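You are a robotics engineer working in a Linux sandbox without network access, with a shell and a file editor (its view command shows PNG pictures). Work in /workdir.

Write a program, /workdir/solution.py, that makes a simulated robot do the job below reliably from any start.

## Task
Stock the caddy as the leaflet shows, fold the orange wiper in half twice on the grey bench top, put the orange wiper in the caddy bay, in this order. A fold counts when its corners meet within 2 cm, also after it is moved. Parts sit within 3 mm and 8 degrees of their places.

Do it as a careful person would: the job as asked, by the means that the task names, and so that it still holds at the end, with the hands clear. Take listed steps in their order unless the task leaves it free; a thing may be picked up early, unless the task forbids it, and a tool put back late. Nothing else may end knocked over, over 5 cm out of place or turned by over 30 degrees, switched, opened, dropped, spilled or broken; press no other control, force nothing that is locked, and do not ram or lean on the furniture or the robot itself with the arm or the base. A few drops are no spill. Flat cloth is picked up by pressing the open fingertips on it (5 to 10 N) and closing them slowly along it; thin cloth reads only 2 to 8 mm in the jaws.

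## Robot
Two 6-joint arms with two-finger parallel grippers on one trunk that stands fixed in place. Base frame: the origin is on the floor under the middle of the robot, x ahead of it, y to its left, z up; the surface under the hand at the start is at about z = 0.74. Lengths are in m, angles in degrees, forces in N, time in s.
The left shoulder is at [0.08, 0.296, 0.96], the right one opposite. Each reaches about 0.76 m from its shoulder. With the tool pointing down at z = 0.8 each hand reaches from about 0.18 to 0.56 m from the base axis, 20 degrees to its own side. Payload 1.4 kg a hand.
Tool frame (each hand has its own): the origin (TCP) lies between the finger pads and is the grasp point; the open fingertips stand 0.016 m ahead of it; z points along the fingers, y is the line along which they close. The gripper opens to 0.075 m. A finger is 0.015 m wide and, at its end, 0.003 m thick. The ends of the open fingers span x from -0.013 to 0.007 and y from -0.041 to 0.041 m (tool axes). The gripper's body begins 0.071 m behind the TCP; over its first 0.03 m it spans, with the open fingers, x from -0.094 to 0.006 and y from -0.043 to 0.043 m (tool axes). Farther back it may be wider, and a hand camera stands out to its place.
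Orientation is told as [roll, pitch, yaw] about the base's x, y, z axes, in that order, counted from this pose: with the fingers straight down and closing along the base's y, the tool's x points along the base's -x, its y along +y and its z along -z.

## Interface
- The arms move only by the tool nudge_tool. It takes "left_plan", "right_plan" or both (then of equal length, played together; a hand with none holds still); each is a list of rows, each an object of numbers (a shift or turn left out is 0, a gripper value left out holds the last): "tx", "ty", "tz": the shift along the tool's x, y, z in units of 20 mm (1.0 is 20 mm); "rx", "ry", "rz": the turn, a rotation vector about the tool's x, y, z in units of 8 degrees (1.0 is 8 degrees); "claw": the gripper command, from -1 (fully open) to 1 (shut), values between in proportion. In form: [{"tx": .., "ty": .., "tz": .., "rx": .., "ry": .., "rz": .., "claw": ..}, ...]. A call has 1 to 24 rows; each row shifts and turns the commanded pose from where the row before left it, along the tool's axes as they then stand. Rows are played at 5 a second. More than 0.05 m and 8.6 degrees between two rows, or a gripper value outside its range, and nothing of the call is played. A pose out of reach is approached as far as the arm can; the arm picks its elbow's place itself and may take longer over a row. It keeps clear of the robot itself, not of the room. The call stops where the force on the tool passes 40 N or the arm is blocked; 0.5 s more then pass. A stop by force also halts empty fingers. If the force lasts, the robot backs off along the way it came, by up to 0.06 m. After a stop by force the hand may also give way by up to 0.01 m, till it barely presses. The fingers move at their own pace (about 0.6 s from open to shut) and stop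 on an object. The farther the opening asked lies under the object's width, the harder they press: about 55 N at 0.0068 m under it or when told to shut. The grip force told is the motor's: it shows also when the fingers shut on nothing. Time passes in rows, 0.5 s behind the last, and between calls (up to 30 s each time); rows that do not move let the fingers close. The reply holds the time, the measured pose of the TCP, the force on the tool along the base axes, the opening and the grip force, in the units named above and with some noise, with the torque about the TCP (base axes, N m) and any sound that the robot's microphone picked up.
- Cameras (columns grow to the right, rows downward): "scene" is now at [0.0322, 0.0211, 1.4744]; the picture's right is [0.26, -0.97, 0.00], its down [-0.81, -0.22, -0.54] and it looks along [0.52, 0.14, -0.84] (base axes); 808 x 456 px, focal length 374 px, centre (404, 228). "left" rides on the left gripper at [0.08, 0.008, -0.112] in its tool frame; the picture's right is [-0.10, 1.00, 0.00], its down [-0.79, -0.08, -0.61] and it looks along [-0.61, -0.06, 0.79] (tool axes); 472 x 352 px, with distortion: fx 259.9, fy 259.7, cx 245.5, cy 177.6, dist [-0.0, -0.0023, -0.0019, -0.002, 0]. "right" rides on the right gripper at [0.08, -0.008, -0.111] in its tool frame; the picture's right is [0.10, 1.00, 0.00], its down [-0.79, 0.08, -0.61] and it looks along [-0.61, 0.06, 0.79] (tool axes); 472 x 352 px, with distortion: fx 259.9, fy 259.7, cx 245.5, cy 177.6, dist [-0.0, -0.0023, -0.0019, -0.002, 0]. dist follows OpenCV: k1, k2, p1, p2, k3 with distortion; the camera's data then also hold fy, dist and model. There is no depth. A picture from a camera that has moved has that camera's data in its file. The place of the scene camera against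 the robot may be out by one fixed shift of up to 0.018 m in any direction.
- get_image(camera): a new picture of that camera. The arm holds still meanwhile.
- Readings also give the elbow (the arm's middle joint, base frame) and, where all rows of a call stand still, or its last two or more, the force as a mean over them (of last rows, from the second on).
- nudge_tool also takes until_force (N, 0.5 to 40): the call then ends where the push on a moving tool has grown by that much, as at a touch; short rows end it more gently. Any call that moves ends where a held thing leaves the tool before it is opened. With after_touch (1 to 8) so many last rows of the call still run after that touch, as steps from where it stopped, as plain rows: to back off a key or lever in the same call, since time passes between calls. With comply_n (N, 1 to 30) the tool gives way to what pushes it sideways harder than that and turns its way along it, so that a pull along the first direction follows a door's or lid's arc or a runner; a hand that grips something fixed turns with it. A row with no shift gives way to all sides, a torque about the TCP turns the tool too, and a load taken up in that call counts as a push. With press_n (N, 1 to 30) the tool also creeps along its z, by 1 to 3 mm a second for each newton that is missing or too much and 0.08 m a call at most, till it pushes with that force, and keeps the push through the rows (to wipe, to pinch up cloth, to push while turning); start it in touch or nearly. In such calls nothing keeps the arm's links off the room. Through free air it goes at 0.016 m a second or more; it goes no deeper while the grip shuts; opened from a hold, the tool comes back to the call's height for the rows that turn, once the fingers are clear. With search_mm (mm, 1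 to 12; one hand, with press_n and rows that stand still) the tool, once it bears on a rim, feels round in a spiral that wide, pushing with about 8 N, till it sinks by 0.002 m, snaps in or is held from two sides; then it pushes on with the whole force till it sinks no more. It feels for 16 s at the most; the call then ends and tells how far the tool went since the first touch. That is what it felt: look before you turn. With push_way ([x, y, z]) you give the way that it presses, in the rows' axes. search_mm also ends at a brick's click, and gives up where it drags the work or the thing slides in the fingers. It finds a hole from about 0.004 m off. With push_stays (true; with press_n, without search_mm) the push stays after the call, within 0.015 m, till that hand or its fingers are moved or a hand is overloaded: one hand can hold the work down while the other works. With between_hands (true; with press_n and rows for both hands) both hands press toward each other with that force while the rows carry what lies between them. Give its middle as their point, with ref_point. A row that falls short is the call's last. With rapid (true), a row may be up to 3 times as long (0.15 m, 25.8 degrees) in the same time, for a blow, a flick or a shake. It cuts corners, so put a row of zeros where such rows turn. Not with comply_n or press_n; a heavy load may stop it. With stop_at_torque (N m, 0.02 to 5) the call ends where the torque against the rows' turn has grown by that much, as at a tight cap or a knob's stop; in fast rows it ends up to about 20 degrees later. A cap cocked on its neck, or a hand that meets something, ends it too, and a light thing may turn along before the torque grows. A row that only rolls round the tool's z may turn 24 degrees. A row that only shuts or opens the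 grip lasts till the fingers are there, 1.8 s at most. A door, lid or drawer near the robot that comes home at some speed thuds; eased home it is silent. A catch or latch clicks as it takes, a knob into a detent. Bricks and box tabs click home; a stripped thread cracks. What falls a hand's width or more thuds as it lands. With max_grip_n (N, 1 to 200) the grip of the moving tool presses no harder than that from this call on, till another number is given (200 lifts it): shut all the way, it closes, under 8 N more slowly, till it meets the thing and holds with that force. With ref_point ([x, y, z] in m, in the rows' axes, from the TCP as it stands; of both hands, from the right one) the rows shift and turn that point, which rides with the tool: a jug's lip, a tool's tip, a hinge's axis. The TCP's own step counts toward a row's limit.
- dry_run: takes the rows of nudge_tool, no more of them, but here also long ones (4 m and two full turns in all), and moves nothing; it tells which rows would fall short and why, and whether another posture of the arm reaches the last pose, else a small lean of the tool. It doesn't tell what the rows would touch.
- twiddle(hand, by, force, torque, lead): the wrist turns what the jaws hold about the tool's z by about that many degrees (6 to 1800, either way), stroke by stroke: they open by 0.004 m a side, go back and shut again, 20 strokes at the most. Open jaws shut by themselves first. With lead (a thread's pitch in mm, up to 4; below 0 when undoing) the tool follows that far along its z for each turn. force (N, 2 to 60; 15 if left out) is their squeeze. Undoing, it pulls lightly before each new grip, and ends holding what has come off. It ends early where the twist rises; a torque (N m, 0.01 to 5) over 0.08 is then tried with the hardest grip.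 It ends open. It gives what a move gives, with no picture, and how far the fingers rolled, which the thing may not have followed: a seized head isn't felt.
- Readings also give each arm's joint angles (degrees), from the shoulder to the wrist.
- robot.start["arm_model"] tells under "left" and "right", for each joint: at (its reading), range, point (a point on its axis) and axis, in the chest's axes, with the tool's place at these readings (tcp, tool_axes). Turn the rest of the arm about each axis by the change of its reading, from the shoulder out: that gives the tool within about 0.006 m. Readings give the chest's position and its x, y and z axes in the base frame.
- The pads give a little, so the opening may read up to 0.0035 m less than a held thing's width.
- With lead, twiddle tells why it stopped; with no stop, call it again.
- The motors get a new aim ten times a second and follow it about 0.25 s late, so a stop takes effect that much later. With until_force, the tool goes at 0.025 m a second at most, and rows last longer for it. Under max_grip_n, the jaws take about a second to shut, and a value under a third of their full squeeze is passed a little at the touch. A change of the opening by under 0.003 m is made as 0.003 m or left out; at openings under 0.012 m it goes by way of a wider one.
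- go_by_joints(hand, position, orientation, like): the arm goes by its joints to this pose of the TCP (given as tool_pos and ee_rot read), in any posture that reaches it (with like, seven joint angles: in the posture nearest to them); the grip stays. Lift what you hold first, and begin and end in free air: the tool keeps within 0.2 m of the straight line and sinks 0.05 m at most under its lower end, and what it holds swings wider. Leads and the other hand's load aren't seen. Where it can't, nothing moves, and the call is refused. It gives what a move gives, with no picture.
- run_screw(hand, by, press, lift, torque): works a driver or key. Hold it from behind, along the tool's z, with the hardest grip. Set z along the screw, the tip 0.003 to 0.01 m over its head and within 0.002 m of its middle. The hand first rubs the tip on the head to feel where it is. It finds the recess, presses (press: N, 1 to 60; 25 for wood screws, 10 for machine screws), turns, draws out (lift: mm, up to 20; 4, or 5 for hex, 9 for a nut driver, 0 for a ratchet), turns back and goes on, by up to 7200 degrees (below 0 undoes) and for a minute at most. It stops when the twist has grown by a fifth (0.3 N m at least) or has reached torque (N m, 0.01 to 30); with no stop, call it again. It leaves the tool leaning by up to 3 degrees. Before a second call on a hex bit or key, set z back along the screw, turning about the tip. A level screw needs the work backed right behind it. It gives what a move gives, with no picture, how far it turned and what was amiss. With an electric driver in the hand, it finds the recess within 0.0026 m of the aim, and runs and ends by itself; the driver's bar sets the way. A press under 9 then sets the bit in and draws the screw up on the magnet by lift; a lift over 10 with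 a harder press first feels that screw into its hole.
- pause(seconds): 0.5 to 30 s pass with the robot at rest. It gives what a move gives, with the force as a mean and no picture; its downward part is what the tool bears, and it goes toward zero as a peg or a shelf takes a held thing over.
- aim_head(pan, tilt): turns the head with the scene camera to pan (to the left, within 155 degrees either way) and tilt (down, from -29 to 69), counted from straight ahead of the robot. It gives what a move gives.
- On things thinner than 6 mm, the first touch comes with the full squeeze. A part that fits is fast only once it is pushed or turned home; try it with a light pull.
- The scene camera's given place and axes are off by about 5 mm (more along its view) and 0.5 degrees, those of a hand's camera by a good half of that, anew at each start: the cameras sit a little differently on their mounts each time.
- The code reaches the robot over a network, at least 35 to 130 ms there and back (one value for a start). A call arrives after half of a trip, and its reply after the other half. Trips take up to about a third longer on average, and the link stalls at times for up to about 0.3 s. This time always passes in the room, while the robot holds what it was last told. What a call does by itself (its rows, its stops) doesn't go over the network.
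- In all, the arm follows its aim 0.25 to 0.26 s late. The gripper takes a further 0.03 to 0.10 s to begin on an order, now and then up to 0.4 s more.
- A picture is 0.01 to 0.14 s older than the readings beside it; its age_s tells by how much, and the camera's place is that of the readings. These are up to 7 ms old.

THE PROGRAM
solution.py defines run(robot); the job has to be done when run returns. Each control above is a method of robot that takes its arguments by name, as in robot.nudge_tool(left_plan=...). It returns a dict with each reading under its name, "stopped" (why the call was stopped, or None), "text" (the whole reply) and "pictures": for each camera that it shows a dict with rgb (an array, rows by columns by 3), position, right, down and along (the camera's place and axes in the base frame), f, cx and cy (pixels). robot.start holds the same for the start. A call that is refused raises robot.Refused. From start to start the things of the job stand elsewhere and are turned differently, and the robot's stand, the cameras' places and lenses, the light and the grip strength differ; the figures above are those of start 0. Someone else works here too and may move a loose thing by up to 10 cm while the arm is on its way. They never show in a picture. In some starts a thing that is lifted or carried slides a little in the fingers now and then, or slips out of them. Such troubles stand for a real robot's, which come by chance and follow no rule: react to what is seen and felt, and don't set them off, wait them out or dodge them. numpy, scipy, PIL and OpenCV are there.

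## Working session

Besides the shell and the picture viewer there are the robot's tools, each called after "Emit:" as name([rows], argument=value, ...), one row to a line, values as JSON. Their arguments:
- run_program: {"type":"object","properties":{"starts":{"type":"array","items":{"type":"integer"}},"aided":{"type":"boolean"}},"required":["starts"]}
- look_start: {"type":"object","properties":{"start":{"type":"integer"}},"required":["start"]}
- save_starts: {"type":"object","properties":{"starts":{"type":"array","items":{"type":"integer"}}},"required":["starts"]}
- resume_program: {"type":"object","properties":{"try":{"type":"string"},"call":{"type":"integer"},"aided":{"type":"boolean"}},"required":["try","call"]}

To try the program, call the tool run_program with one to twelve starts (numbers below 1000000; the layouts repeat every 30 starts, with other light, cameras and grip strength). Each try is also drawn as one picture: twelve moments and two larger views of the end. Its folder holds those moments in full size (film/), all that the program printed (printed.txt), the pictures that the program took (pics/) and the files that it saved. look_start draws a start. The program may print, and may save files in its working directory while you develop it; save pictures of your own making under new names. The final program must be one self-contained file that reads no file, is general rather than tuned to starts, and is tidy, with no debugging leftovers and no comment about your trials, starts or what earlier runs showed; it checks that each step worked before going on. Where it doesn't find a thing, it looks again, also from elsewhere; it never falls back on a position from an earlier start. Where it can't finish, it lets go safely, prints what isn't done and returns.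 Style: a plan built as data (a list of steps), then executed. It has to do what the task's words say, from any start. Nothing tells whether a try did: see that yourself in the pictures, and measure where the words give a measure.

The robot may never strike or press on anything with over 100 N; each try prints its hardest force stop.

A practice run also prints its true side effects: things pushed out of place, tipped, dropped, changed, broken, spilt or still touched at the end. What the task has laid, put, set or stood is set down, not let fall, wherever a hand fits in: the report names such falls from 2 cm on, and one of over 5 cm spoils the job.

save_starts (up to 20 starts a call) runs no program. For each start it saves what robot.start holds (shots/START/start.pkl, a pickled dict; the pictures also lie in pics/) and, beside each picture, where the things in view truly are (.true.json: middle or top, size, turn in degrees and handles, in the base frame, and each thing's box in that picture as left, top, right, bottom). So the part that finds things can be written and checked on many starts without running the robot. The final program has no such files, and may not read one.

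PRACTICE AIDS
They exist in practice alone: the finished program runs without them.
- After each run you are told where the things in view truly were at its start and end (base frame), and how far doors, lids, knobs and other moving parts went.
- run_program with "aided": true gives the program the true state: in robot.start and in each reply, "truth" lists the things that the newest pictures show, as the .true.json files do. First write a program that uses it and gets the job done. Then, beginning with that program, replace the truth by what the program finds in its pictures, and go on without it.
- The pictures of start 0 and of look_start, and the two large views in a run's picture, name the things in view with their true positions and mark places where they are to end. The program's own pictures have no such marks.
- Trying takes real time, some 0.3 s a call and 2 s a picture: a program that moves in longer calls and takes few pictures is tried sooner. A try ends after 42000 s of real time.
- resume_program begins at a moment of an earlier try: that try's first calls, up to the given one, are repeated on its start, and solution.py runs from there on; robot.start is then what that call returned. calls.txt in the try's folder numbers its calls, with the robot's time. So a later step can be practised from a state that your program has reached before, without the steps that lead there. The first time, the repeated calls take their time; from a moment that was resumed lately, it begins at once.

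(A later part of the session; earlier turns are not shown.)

View /workdir/view/v.png

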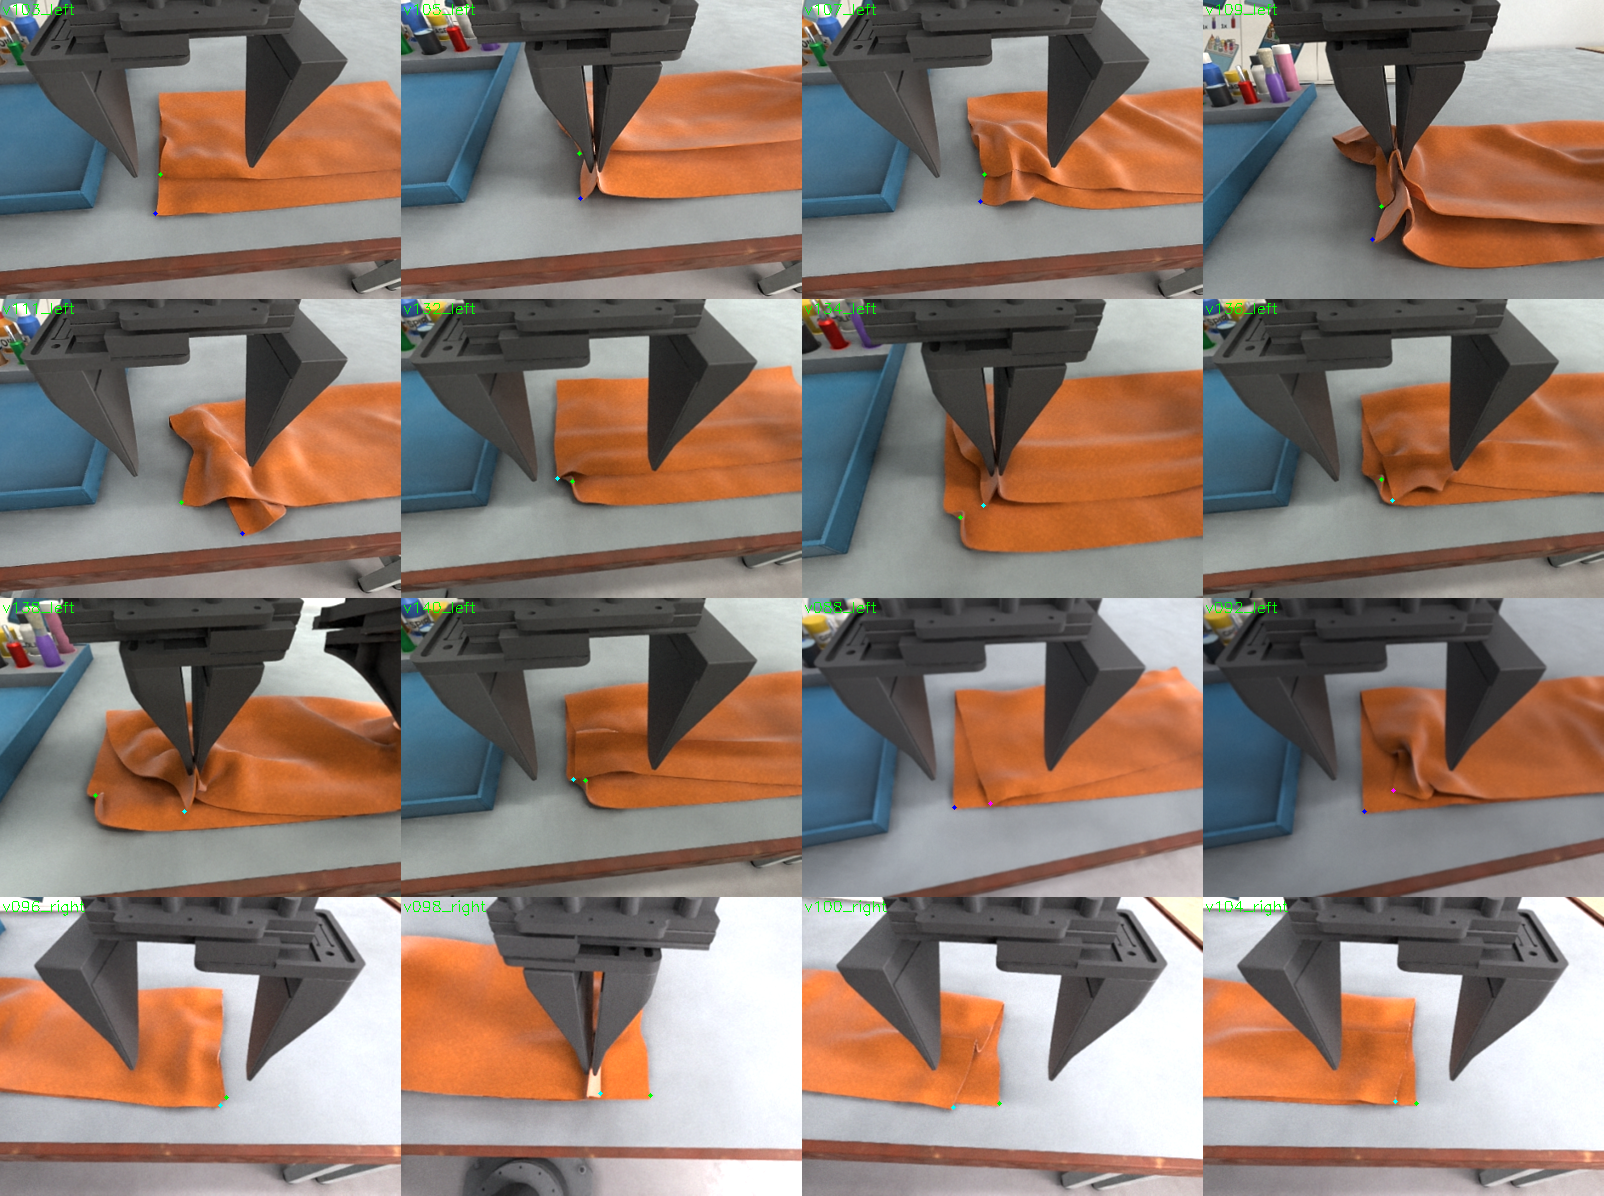

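```bash
cd /workdir/dev; cat > st2.py <<'E'
import sys,re,glob
for R in sorted(glob.glob(f'../runs/{sys.argv[1]}_*')):
    buf=[]
    for l in open(R+'/log.txt'):
        m=re.match(r'\[\d+s c(\d+) t([\d.]+)\] (.*)',l)
        if not m: continue
        x=m[3]
        if x.startswith('ST '): buf.append(x[3:].replace(' all ',' ='))
        if x.startswith('closed ['): buf.append('o'+x[8:-1])
        if x.startswith('BEHIND'): buf.append('v'+x[7:])
        if x.startswith('RESULT'):
            if x.split()[1]==sys.argv[2]:
                st=[b for b in buf if b.startswith('stage')]
                print(R[17:],' | '.join(b for b in buf if not b.startswith('stage') or b is st[0]))
            buf=[]
E
python3 st2.py 197 fold2; echo; python3 st2.py 197 stow
```

```text
0 taking L (-4,-6,4) R (1,4,6) | o0.0027 | v112 0.0 [ 1.  5. 46. 33.] | down (-6,-3,7) (3,-8,21) (11,-35,25) =44 | fold2 (-6,-3,4) (1,-6,6) (3,-29,30) =42
0 taking L (-2,-9,7) R (-8,8,6) | o0.0035 | v173 0.0 [ 1.  8. 57. 22.] | down (0,-5,8) (2,-1,40) (17,-31,19) =40 | fold2 (-1,-4,3) (1,14,4) (13,-24,27) =46
2 taking L (-5,-6,9) R (1,12,-1) | o0.0036 | v113 0.2 [ 2. 11. 40. 25.] | down (-3,-4,10) (1,-11,27) (16,-36,36) =53 | fold2 (-4,-2,6) (-42,-21,-2) (-54,-29,-2) =61
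2 taking L (-15,-9,3) R (9,12,7) | o0.0027 | v229 0.0 [11. 13. 23. 40.] | down (-10,-11,8) (-16,-26,3) (22,-25,32) =48 | fold2 (-10,-9,7) (-17,-27,4) (-1,1,11) =33
22 taking L (0,-9,2) R (-4,7,15) | o0.0034 | v122 0.0 [ 5.  7. 61. 43.] | down (-13,-17,-2) (15,1,28) (14,-26,33) =45 | fold2 (-14,-18,-1) (20,18,0) (-6,-15,24) =50
22 taking L (3,-3,8) R (-2,8,6) | o0.003 | v200 0.0 [ 1.  8. 53. 22.] | down (4,-5,6) (-2,-6,32) (13,-36,24) =45 | fold2 (3,-5,1) (-1,-4,26) (-2,-20,28) =34
26 taking L (0,-5,3) R (4,6,1) | o0.0026 | v107 0.0 [ 1.  4. 36. 25.] | down (-1,-3,5) (17,-11,21) (24,-34,28) =50 | fold2 (-1,-3,4) (14,-3,6) (11,-16,19) =27
26 taking L (-4,-8,5) R (5,14,2) | o0.0031 | v194 0.0 [ 6. 11. 46. 42.] | down (-5,-9,5) (16,-20,33) (10,-21,23) =42 | fold2 (-5,-8,3) (13,-6,20) (6,-13,9) =25
3 taking L (3,-9,1) R (2,7,2) | o0.0024 | v165 0.0 [ 5.  6. 48. 39.] | down (0,-5,6) (13,-24,34) (6,-20,18) =44 | fold2 (-1,-5,6) (9,8,8) (2,-18,17) =28
4 taking L (9,-5,20) R (-1,13,1) | o0.0035 | v220 0.0 [ 1. 20. 44. 32.] | down (7,-4,19) (4,-3,26) (21,-24,32) =45 | fold2 (4,4,12) (-2,0,11) (9,-5,23) =25
5 taking L (-3,-6,12) R (3,19,19) | o0.0021 | v186 0.0 [ 1. 12. 51. 44.] | down (-4,-6,14) (13,-5,23) (15,-17,34) =41 | fold2 (-7,-4,4) (5,-2,3) (4,-9,19) =21
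6 taking L (-7,-6,1) R (-2,10,0) | o0.003 | v134 0.0 [ 1.  2. 64. 38.] | down (-6,-5,1) (16,-3,51) (11,-23,35) =55 | fold2 (-5,-5,1) (-1,16,5) (1,4,13) =22
8 taking L (-2,-11,19) R (-8,43,4) | o0.0023 | v139 0.0 [ 1. 20. 21. 24.] | down (-8,-6,12) (1,-13,19) (24,-40,24) =52 | fold2 (-8,-6,11) (-2,-5,8) (11,-26,26) =38

0 taking (-7,-2,1) (-3,0,3) (-4,-3,19) =20 | o0.0037 | v123 0.0 [19. 25. 37. 52.] | closed (-7,-3,6) (-10,-9,18) (-15,-6,33) =37 | stage (-47,-26,5) (-43,-20,20) (-45,-15,39) =61 | down (-45,-33,-9) (-39,-22,3) (-42,-10,15) =57 | stow (-59,-41,-1) (-55,-31,-1) (-57,-15,3) =72
0 taking (-3,-4,10) (-6,-27,3) (23,3,16) =44 | o0.0075 | v190 0.0 [25. 37. 25. 43.] | closed (-14,3,12) (-41,-9,0) (-7,6,18) =42 | stage (-8,1,15) (-37,-12,4) (-2,4,19) =41 | down (-11,8,15) (-43,-10,13) (-5,12,16) =46 | stow (-12,2,13) (-19,-17,0) (-14,0,21) =27
22 taking (-4,-3,0) (-7,-1,14) (-6,-5,25) =26 | o0.0034 | v211 0.0 [22. 28. 35. 54.] | closed (-16,-3,6) (-18,12,13) (-27,4,32) =42 | stage (-9,-1,1) (-9,13,13) (-21,-4,27) =34 | down (-6,-1,0) (-12,12,0) (-26,4,16) =31 | stow (-5,-3,5) (-24,0,15) (-26,-9,17) =32
26 taking (-2,-2,4) (8,-4,6) (-1,-26,17) =31 | o0.006 | v118 0.0 [19. 27. 32. 30.] | closed (-11,1,8) (-1,-6,13) (-36,-17,11) =41 | stage (22,18,0) (24,29,22) (-11,15,9) =44 | down (21,18,0) (15,29,5) (-21,9,1) =43 | stow (14,25,0) (-1,34,7) (-26,6,10) =45
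26 taking (2,-41,1) (19,-2,10) (32,-36,23) =53 | o0.0068 | v215 0.0 [ 5. 39. 33. 75.] | closed (-20,-9,34) (7,2,28) (15,-32,70) =78 | stage (-19,-15,31) (6,1,28) (16,-32,70) =79 | down (-16,-8,14) (11,6,9) (14,-15,56) =60 | stow (-29,-10,9) (-7,10,9) (0,-14,37) =41
4 taking (1,0,14) (-13,-23,11) (11,5,13) =37 | o0.0068 | v233 0.0 [19. 31. 40. 44.] | closed (-5,-5,12) (-28,-8,21) (-4,-10,25) =36 | stage (0,2,29) (-28,-11,42) (-2,-6,40) =52 | down (-6,-4,11) (-32,-6,31) (-8,-7,21) =45 | stow (-7,10,7) (-28,1,1) (-12,-1,10) =28
5 taking (-6,0,9) (16,3,8) (45,-19,12) =55 | o0.0046 | v208 0.0 [16. 25. 23. 72.] | closed (-1,6,9) (-5,4,7) (7,-25,56) =62 | stage (0,5,15) (-5,2,9) (12,-34,52) =63 | down (1,7,12) (-13,-3,7) (8,-14,52) =54 | stow (-9,9,1) (-11,1,3) (5,-11,33) =40
8 taking (-8,-6,11) (-2,-5,8) (11,-26,26) =38 | o0.0073 | v148 0.0 [14. 36. 46. 53.] | closed (-20,2,22) (-23,-1,32) (-17,-38,39) =57 | stage (-18,-7,17) (-18,-7,23) (-8,-43,35) =56 | down (-19,5,23) (-26,3,28) (-13,-20,52) =57 | stow (-15,1,5) (-14,-1,6) (-8,-25,31) =41
```

```bash
cd /workdir/dev; python3 full.py 4 0.85 197_start0:112,114,115,117 197_start22:200,202,203,205 197_start26:107,109,110,112 197_start3:165,167,168,170
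```

```text
(no output)
```

View /workdir/view/v.png

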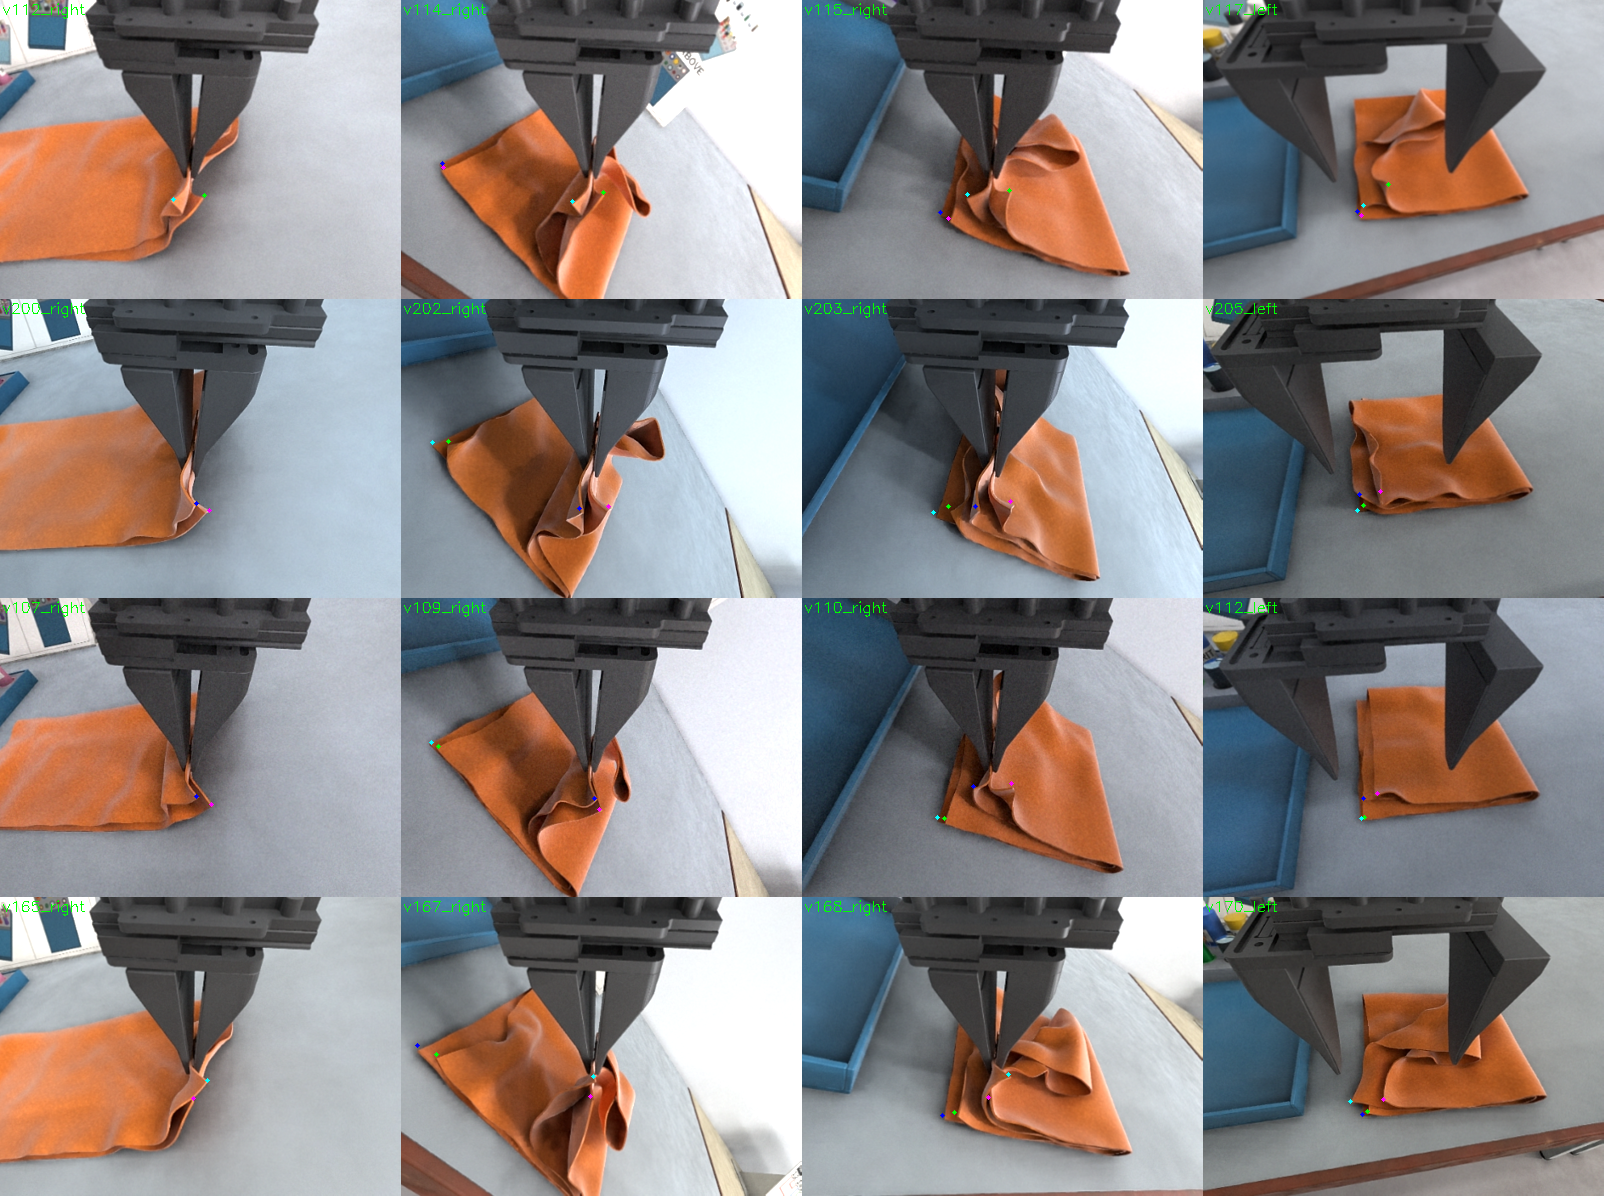

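```bash
cd /workdir/dev; ls -tr --time-style=+%d.%H:%M -l *.py *.md *.txt ../*.md 2>/dev/null | awk '{printf "%s:%s ", $7,$6}' | cut -c1-4500; echo; ls -d src*; ls ..
```

```text
mont.py:31.22:22 geo0.py:31.22:22 explore.py:31.22:23 trk.py:31.22:27 fit1.py:31.22:27 kin.py:31.22:28 fit2.py:31.22:28 hand0.py:31.22:29 tips0.py:31.22:30 parts0.py:31.22:34 parts1.py:31.22:37 c1.py:31.22:41 cu.py:31.22:46 c2.py:31.22:46 c3.py:31.23:27 old_wiper.py:01.00:28 p1fit.py:01.00:42 c4.py:01.00:48 c5.py:01.00:57 old_wiper2.py:01.01:33 c6.py:01.01:37 c7.py:01.01:48 c8.py:01.01:58 c8lib.py:01.02:00 c9.py:01.02:00 c10.py:01.02:08 c11.py:01.02:11 fit3.py:01.04:46 c12.py:01.04:51 c12lib.py:01.05:04 c13.py:01.05:04 fit4.py:01.07:01 old_arm.py:01.07:03 c14lib.py:01.07:03 c14.py:01.07:03 fit5.py:01.07:19 old_wiper3.py:01.07:22 f3.py:01.07:23 c15.py:01.07:25 crop.py:01.07:29 c16.py:01.07:29 old_fold1.py:01.09:09 c17.py:01.09:09 k1.py:01.09:12 k3.py:01.09:16 k4.py:01.09:16 k5.py:01.09:18 k2.py:01.09:23 old_handling.py:01.09:35 old_fold2.py:01.09:35 c19.py:01.09:40 ../NOTES.md:01.09:50 f4.py:01.09:50 f5.py:01.11:18 c18.py:01.11:24 c20.py:01.11:31 c21.py:01.11:47 heaps.py:01.11:51 c22.py:01.11:52 c23.py:01.11:58 c24.py:01.12:08 c25.py:01.12:12 c26.py:01.12:18 c27.py:01.12:24 mv.py:01.12:28 g1.py:01.12:29 g2.py:01.12:29 old_62.py:01.12:32 old_66.py:01.12:32 c28.py:01.12:45 c29.py:01.13:03 c30.py:01.13:49 e.py:01.13:49 old_62b.py:01.14:23 old_66b.py:01.14:23 c32.py:01.16:03 c31.py:01.16:11 c33.py:01.16:20 c34.py:01.16:31 c35.py:01.16:40 t_vp.py:01.17:15 t_u.py:01.17:15 mm.py:01.17:44 t_s.py:01.18:46 sv.py:01.19:22 c37.py:01.19:54 c36.py:01.20:05 cyc.py:01.20:40 c38.py:01.20:41 old_66_folding.py:01.21:11 c39.py:01.21:11 c40.py:01.21:14 t2.py:01.21:14 t_r.py:01.21:31 old_66c.py:01.21:32 c41.py:01.21:32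 old_66d.py:01.21:37 c42.py:01.21:37 c43.py:01.21:43 c44.py:01.21:46 c45t.py:01.21:50 c46t.py:01.21:59 c47t.py:01.22:02 c43lib.py:01.22:08 c48t.py:01.22:08 old_66e.py:01.22:13 old_62e.py:01.22:13 old_64e.py:01.22:13 old_66f.py:01.22:51 old_64f.py:01.22:51 sc.py:01.22:51 empty.py:01.22:51 chk.py:01.22:51 t1.py:01.23:01 c51t.py:01.23:17 old_66g.py:01.23:26 t_h.py:02.00:11 an1.py:02.02:34 old_64g.py:02.02:40 old_66h.py:02.02:40 t_l.py:02.02:40 mock.py:02.02:41 an2.py:02.03:18 c52.py:02.03:34 c49.py:02.03:40 old_66i.py:02.03:48 old_66j.py:02.04:25 c53.py:02.04:35 old_66k.py:02.04:46 c54.py:02.05:04 old_66l.py:02.05:08 t_far.py:02.05:14 old_66m.py:02.05:16 t_f.py:02.05:16 q1.py:02.05:32 q2.py:02.05:32 q3.py:02.05:32 q4.py:02.05:34 q5.py:02.05:38 q6.py:02.05:38 q7.py:02.05:39 q8.py:02.05:40 tu.py:02.06:10 r8.py:02.06:15 r9.py:02.06:16 build.py:02.06:19 r10.py:02.06:20 r11.py:02.06:24 r12.py:02.06:25 r13.py:02.06:26 r14.py:02.06:26 rooms.py:02.06:29 r15.py:02.06:29 q9.py:02.07:15 q10.py:02.07:19 q11.py:02.07:20 q11a.txt:02.07:26 f1.py:02.10:31 q20.py:02.10:43 old_66n.py:02.10:45 q22.py:02.10:59 old_66o.py:02.11:06 c50t.py:02.11:06 q21.py:02.11:06 d1.py:02.11:14 d2.py:02.11:20 r1.py:02.11:25 old_66p.py:02.11:26 r2.py:02.21:21 a1.py:02.21:22 s1.py:02.21:22 s2.py:02.21:23 f2.py:02.21:26 e1.py:02.21:38 s3.py:02.21:50 old_64h.py:02.21:51 old_66q.py:02.21:51 r3.py:02.21:52 r4.py:02.21:53 r5.py:02.21:54 r6.py:02.21:56 r7.py:02.21:56 mix.py:02.21:58 loop.py:02.22:29 q23.py:02.22:29 old_66r.py:03.00:05 q24.py:03.00:16 vs.py:03.01:37 full.py:03.01:37 regrip.py:03.01:39 e2.py:03.01:39 old_66s.py:03.01:47 e3.py:03.01:50 none.py:03.01:50 e4.py:03.02:02 e5.py:03.02:24 e6.py:03.02:30 e7.py:03.02:39 e8.py:03.03:29 e9.py:03.03:37 t_reach.py:03.05:29 top.py:03.05:43 ed.py:03.05:44 e11.py:03.07:24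 e12.py:03.08:02 zoom.py:03.08:09 e14.py:03.08:17 X.py:03.08:17 e13.py:03.08:23 e15.py:03.08:38 e16.py:03.08:48 e17.py:03.08:57 t_b.py:03.09:07 a2.py:03.09:13 a3.py:03.09:14 a4.py:03.09:27 e18.py:03.09:28 a5.py:03.10:41 e19.py:03.10:41 e20lib.py:03.10:58 e20.py:03.10:58 jaw.py:03.11:04 a6.py:03.11:06 a7.py:03.11:06 a8.py:03.11:08 a9.py:03.11:09 a10.py:03.11:10 a11.py:03.11:12 a12.py:03.11:14 a13.py:03.11:15 a14.py:03.11:18 dbg.py:03.11:18 plan.py:03.11:18 e10.py:03.11:18 r16.py:03.11:29 zz.py:03.11:30 parts.py:03.11:30 s4.py:03.11:50 p1.py:03.11:51 a20.py:03.12:11 p2.py:03.12:13 a21.py:03.12:13 cur.py:03.12:13 lib.py:03.12:13 st2.py:03.14:20 

src
src_bak168
src_bak193
src_bak196
dev
pics
runs
shots
solution.py
start0
view
```

```bash
cd /workdir/dev; grep -h -A1 -E "^def (fold_second|stow_wiper|fold_again|second_fold|stow|fold_wiper|fold_)" old_*.py c[0-9]*.py q*.py e[0-9]*.py 2>/dev/null | grep '"""' | sort | uniq -c | cut -c1-190; echo; echo; for f in e[0-9]*.py q2[0-4].py; do echo "$f: $(grep -m1 -E '^ *(#|""")' $f | cut -c1-140)"; done | grep -v ": $"
```

```text
      4     """Bring the doubled cloth's left end over onto its right one, low and with its edge curled up."""
      1     """Fold sideways, so that an end of the doubled cloth faces the robot."""
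      1     """Hang the doubled cloth from its near corners, lay its lower half out, and bring the held corners back onto the lower ones."""
      1     """Hang the doubled cloth from its near edge, lay its lower half out, and bring the held edge back onto the lower one."""
      2     """Hang the folded cloth from its near corners and lay it out in the bay, toward the robot."""
      3     """Hang the folded cloth from its near edge and lay it out in the bay, toward the robot."""
      1     """Hang the folded cloth from its open edge, close to its four corners, and lay it out in the bay from right to left."""
      3     """Hang the folded cloth from its second crease and lay it out in the bay, from left to right."""
      2     """Lift the cloth by a hem, draw its lower half onto the bench up to a goal and lay the hem on it."""
      1     """Lift the cloth by its far corners, draw its lower half onto the bench and lay the held corners on the free ones."""
      3     """Lift the cloth by its middle line until the halves hang, and lay them down with an end toward the robot."""
      5     """Lift the cloth by its middle line until the halves hang, and lay them down with their corners toward the robot."""
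      1     """Lift the cloth by its middle line until the halves hang, and lay them down with their crease beside the caddy."""
      2     """Lift the doubled cloth by its middle and lay it out with the new crease nearest."""
      1     """Lift the doubled cloth by its near end, draw its lower half onto the bench and lay the held end on the free one."""
      1     """Lift the doubled cloth by its waist until the halves hang, and lay them down with the corners toward the robot."""
      1     """Lift the doubled cloth by its waist until the halves hang, and lay them down with the new crease toward the robot."""
      4     """Lift the flat cloth by the middles of its side edges and lay it out doubled, its crease toward the caddy."""
      1     """Lift the flat cloth by the middles of its side edges and lay it out doubled, the crease nearest."""
      1     """Lift the folded cloth by its open end and lay it in the bay, crease first."""
      3     """Lift the folded cloth by its open end and lay it out in the bay, from the left to the right."""
      1     """Lift the near end of the folded strip until its middle has come to that place, and lay it on the far end."""
      1     """Lift the open wiper by a hem, draw half of it onto the bench and lay the other half on it."""
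      1     """Take one hem and lay it on the opposite one; sides tells at which side each hand takes it."""
      1     """Take the corners at the doubled cloth's right end and bring them over onto those at its left end."""
      4     """Take the doubled cloth's right end and bring it over onto the left one."""
      1     """Take the near hem, draw the cloth back until its far half lies smooth and in reach, and bring the hem over."""
      2     """Take the near hem, draw the cloth back until its far hem is in reach, and bring the near one over."""
```

```bash
cd /workdir/dev; ls; wc -l src/*
```

```text
B.sh
D.sh
E.sh
FF.sh
L.sh
PP.sh
RR.sh
S.sh
SS.sh
V.sh
X.py
a1.py
a10.py
a11.py
a12.py
a13.py
a14.py
a2.py
a20.pkl
a20.py
a21.py
a3.py
a4.py
a5.py
a6.py
a7.py
a8.py
a9.py
an1.py
an2.py
build.py
c1.py
c10.py
c11.py
c12.py
c12lib.py
c13.py
c14.py
c14lib.py
c15.py
c16.py
c17.py
c18.py
c19.py
c2.py
c20.py
c21.py
c22.py
c23.py
c24.py
c25.py
c26.py
c27.py
c28.py
c29.py
c3.py
c30.py
c31.py
c32.py
c33.py
c34.py
c35.py
c36.py
c37.py
c38.py
c39.py
c4.py
c40.py
c41.py
c42.py
c43.py
c43lib.py
c44.py
c45t.py
c46t.py
c47t.py
c48t.py
c49.py
c5.py
c50t.py
c51t.py
c52.py
c53.py
c54.py
c6.py
c7.py
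c8.py
c8lib.py
c9.py
cal.pkl
calcache.pkl
cat136.pkl
chk.py
crop.py
cu.py
cur.py
cyc.py
d1.py
d2.py
dbg.py
e.py
e1.py
e10.py
e11.py
e12.py
e13.py
e14.py
e15.py
e16.py
e17.py
e18.py
e19.py
e2.py
e20.py
e20lib.py
e3.py
e4.py
e5.py
e6.py
e7.py
e8.py
e9.py
ed.py
empty.py
explore.py
f1.py
f2.py
f3.py
f4.py
f5.py
feat0.pkl
feat1.pkl
fit1.py
fit2.py
fit3.py
fit4.py
fit5.py
full.py
g1.py
g2.py
geo0.py
hand0.py
heaps.py
held136.pkl
hyp0.pkl
hyp1.pkl
jaw.py
k1.py
k2.py
k3.py
k4.py
k5.py
keepD.pkl
kin.py
lib.py
loop.py
mix.py
mm.py
mock.py
mont.py
mv.py
none.py
old_62.py
old_62b.py
old_62e.py
old_64e.py
old_64f.py
old_64g.py
old_64h.py
old_66.py
old_66_folding.py
old_66b.py
old_66c.py
old_66d.py
old_66e.py
old_66f.py
old_66g.py
old_66h.py
old_66i.py
old_66j.py
old_66k.py
old_66l.py
old_66m.py
old_66n.py
old_66o.py
old_66p.py
old_66q.py
old_66r.py
old_66s.py
old_arm.py
old_fold1.py
old_fold2.py
old_handling.py
old_wiper.py
old_wiper2.py
old_wiper3.py
p1.py
p1fit.py
p2.py
parts.py
parts0.py
parts1.py
patches.pkl
plan.py
plies.pkl
q1.py
q10.py
q11.py
q11a.txt
q2.py
q20.py
q21.py
q22.py
q23.py
q24.py
q3.py
q4.py
q5.py
q6.py
q7.py
q8.py
q9.py
r1.py
r10.py
r11.py
r12.py
r13.py
r14.py
r15.py
r16.py
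r2.py
r3.py
r4.py
r5.py
r6.py
r7.py
r8.py
r9.py
regrip.py
rooms.py
s1.py
s2.py
s3.py
s4.py
sc.py
src
src_bak168
src_bak193
src_bak196
st2.py
sv.py
t1.py
t2.py
t_b.py
t_f.py
t_far.py
t_h.py
t_l.py
t_r.py
t_reach.py
t_s.py
t_u.py
t_vp.py
tips0.py
top.py
trk.py
tu.py
vs.py
zoom.py
zz.py
   113 src/00_head.py
   308 src/10_arm.py
   105 src/20_view.py
   148 src/25_things.py
   286 src/30_deck.py
   167 src/35_parts.py
   199 src/40_room.py
   225 src/45_survey.py
   337 src/50_stocking.py
   177 src/60_wiper.py
   225 src/62_handling.py
   180 src/64_spreading.py
   409 src/66_folding.py
   122 src/90_run.py
  3001 total
```

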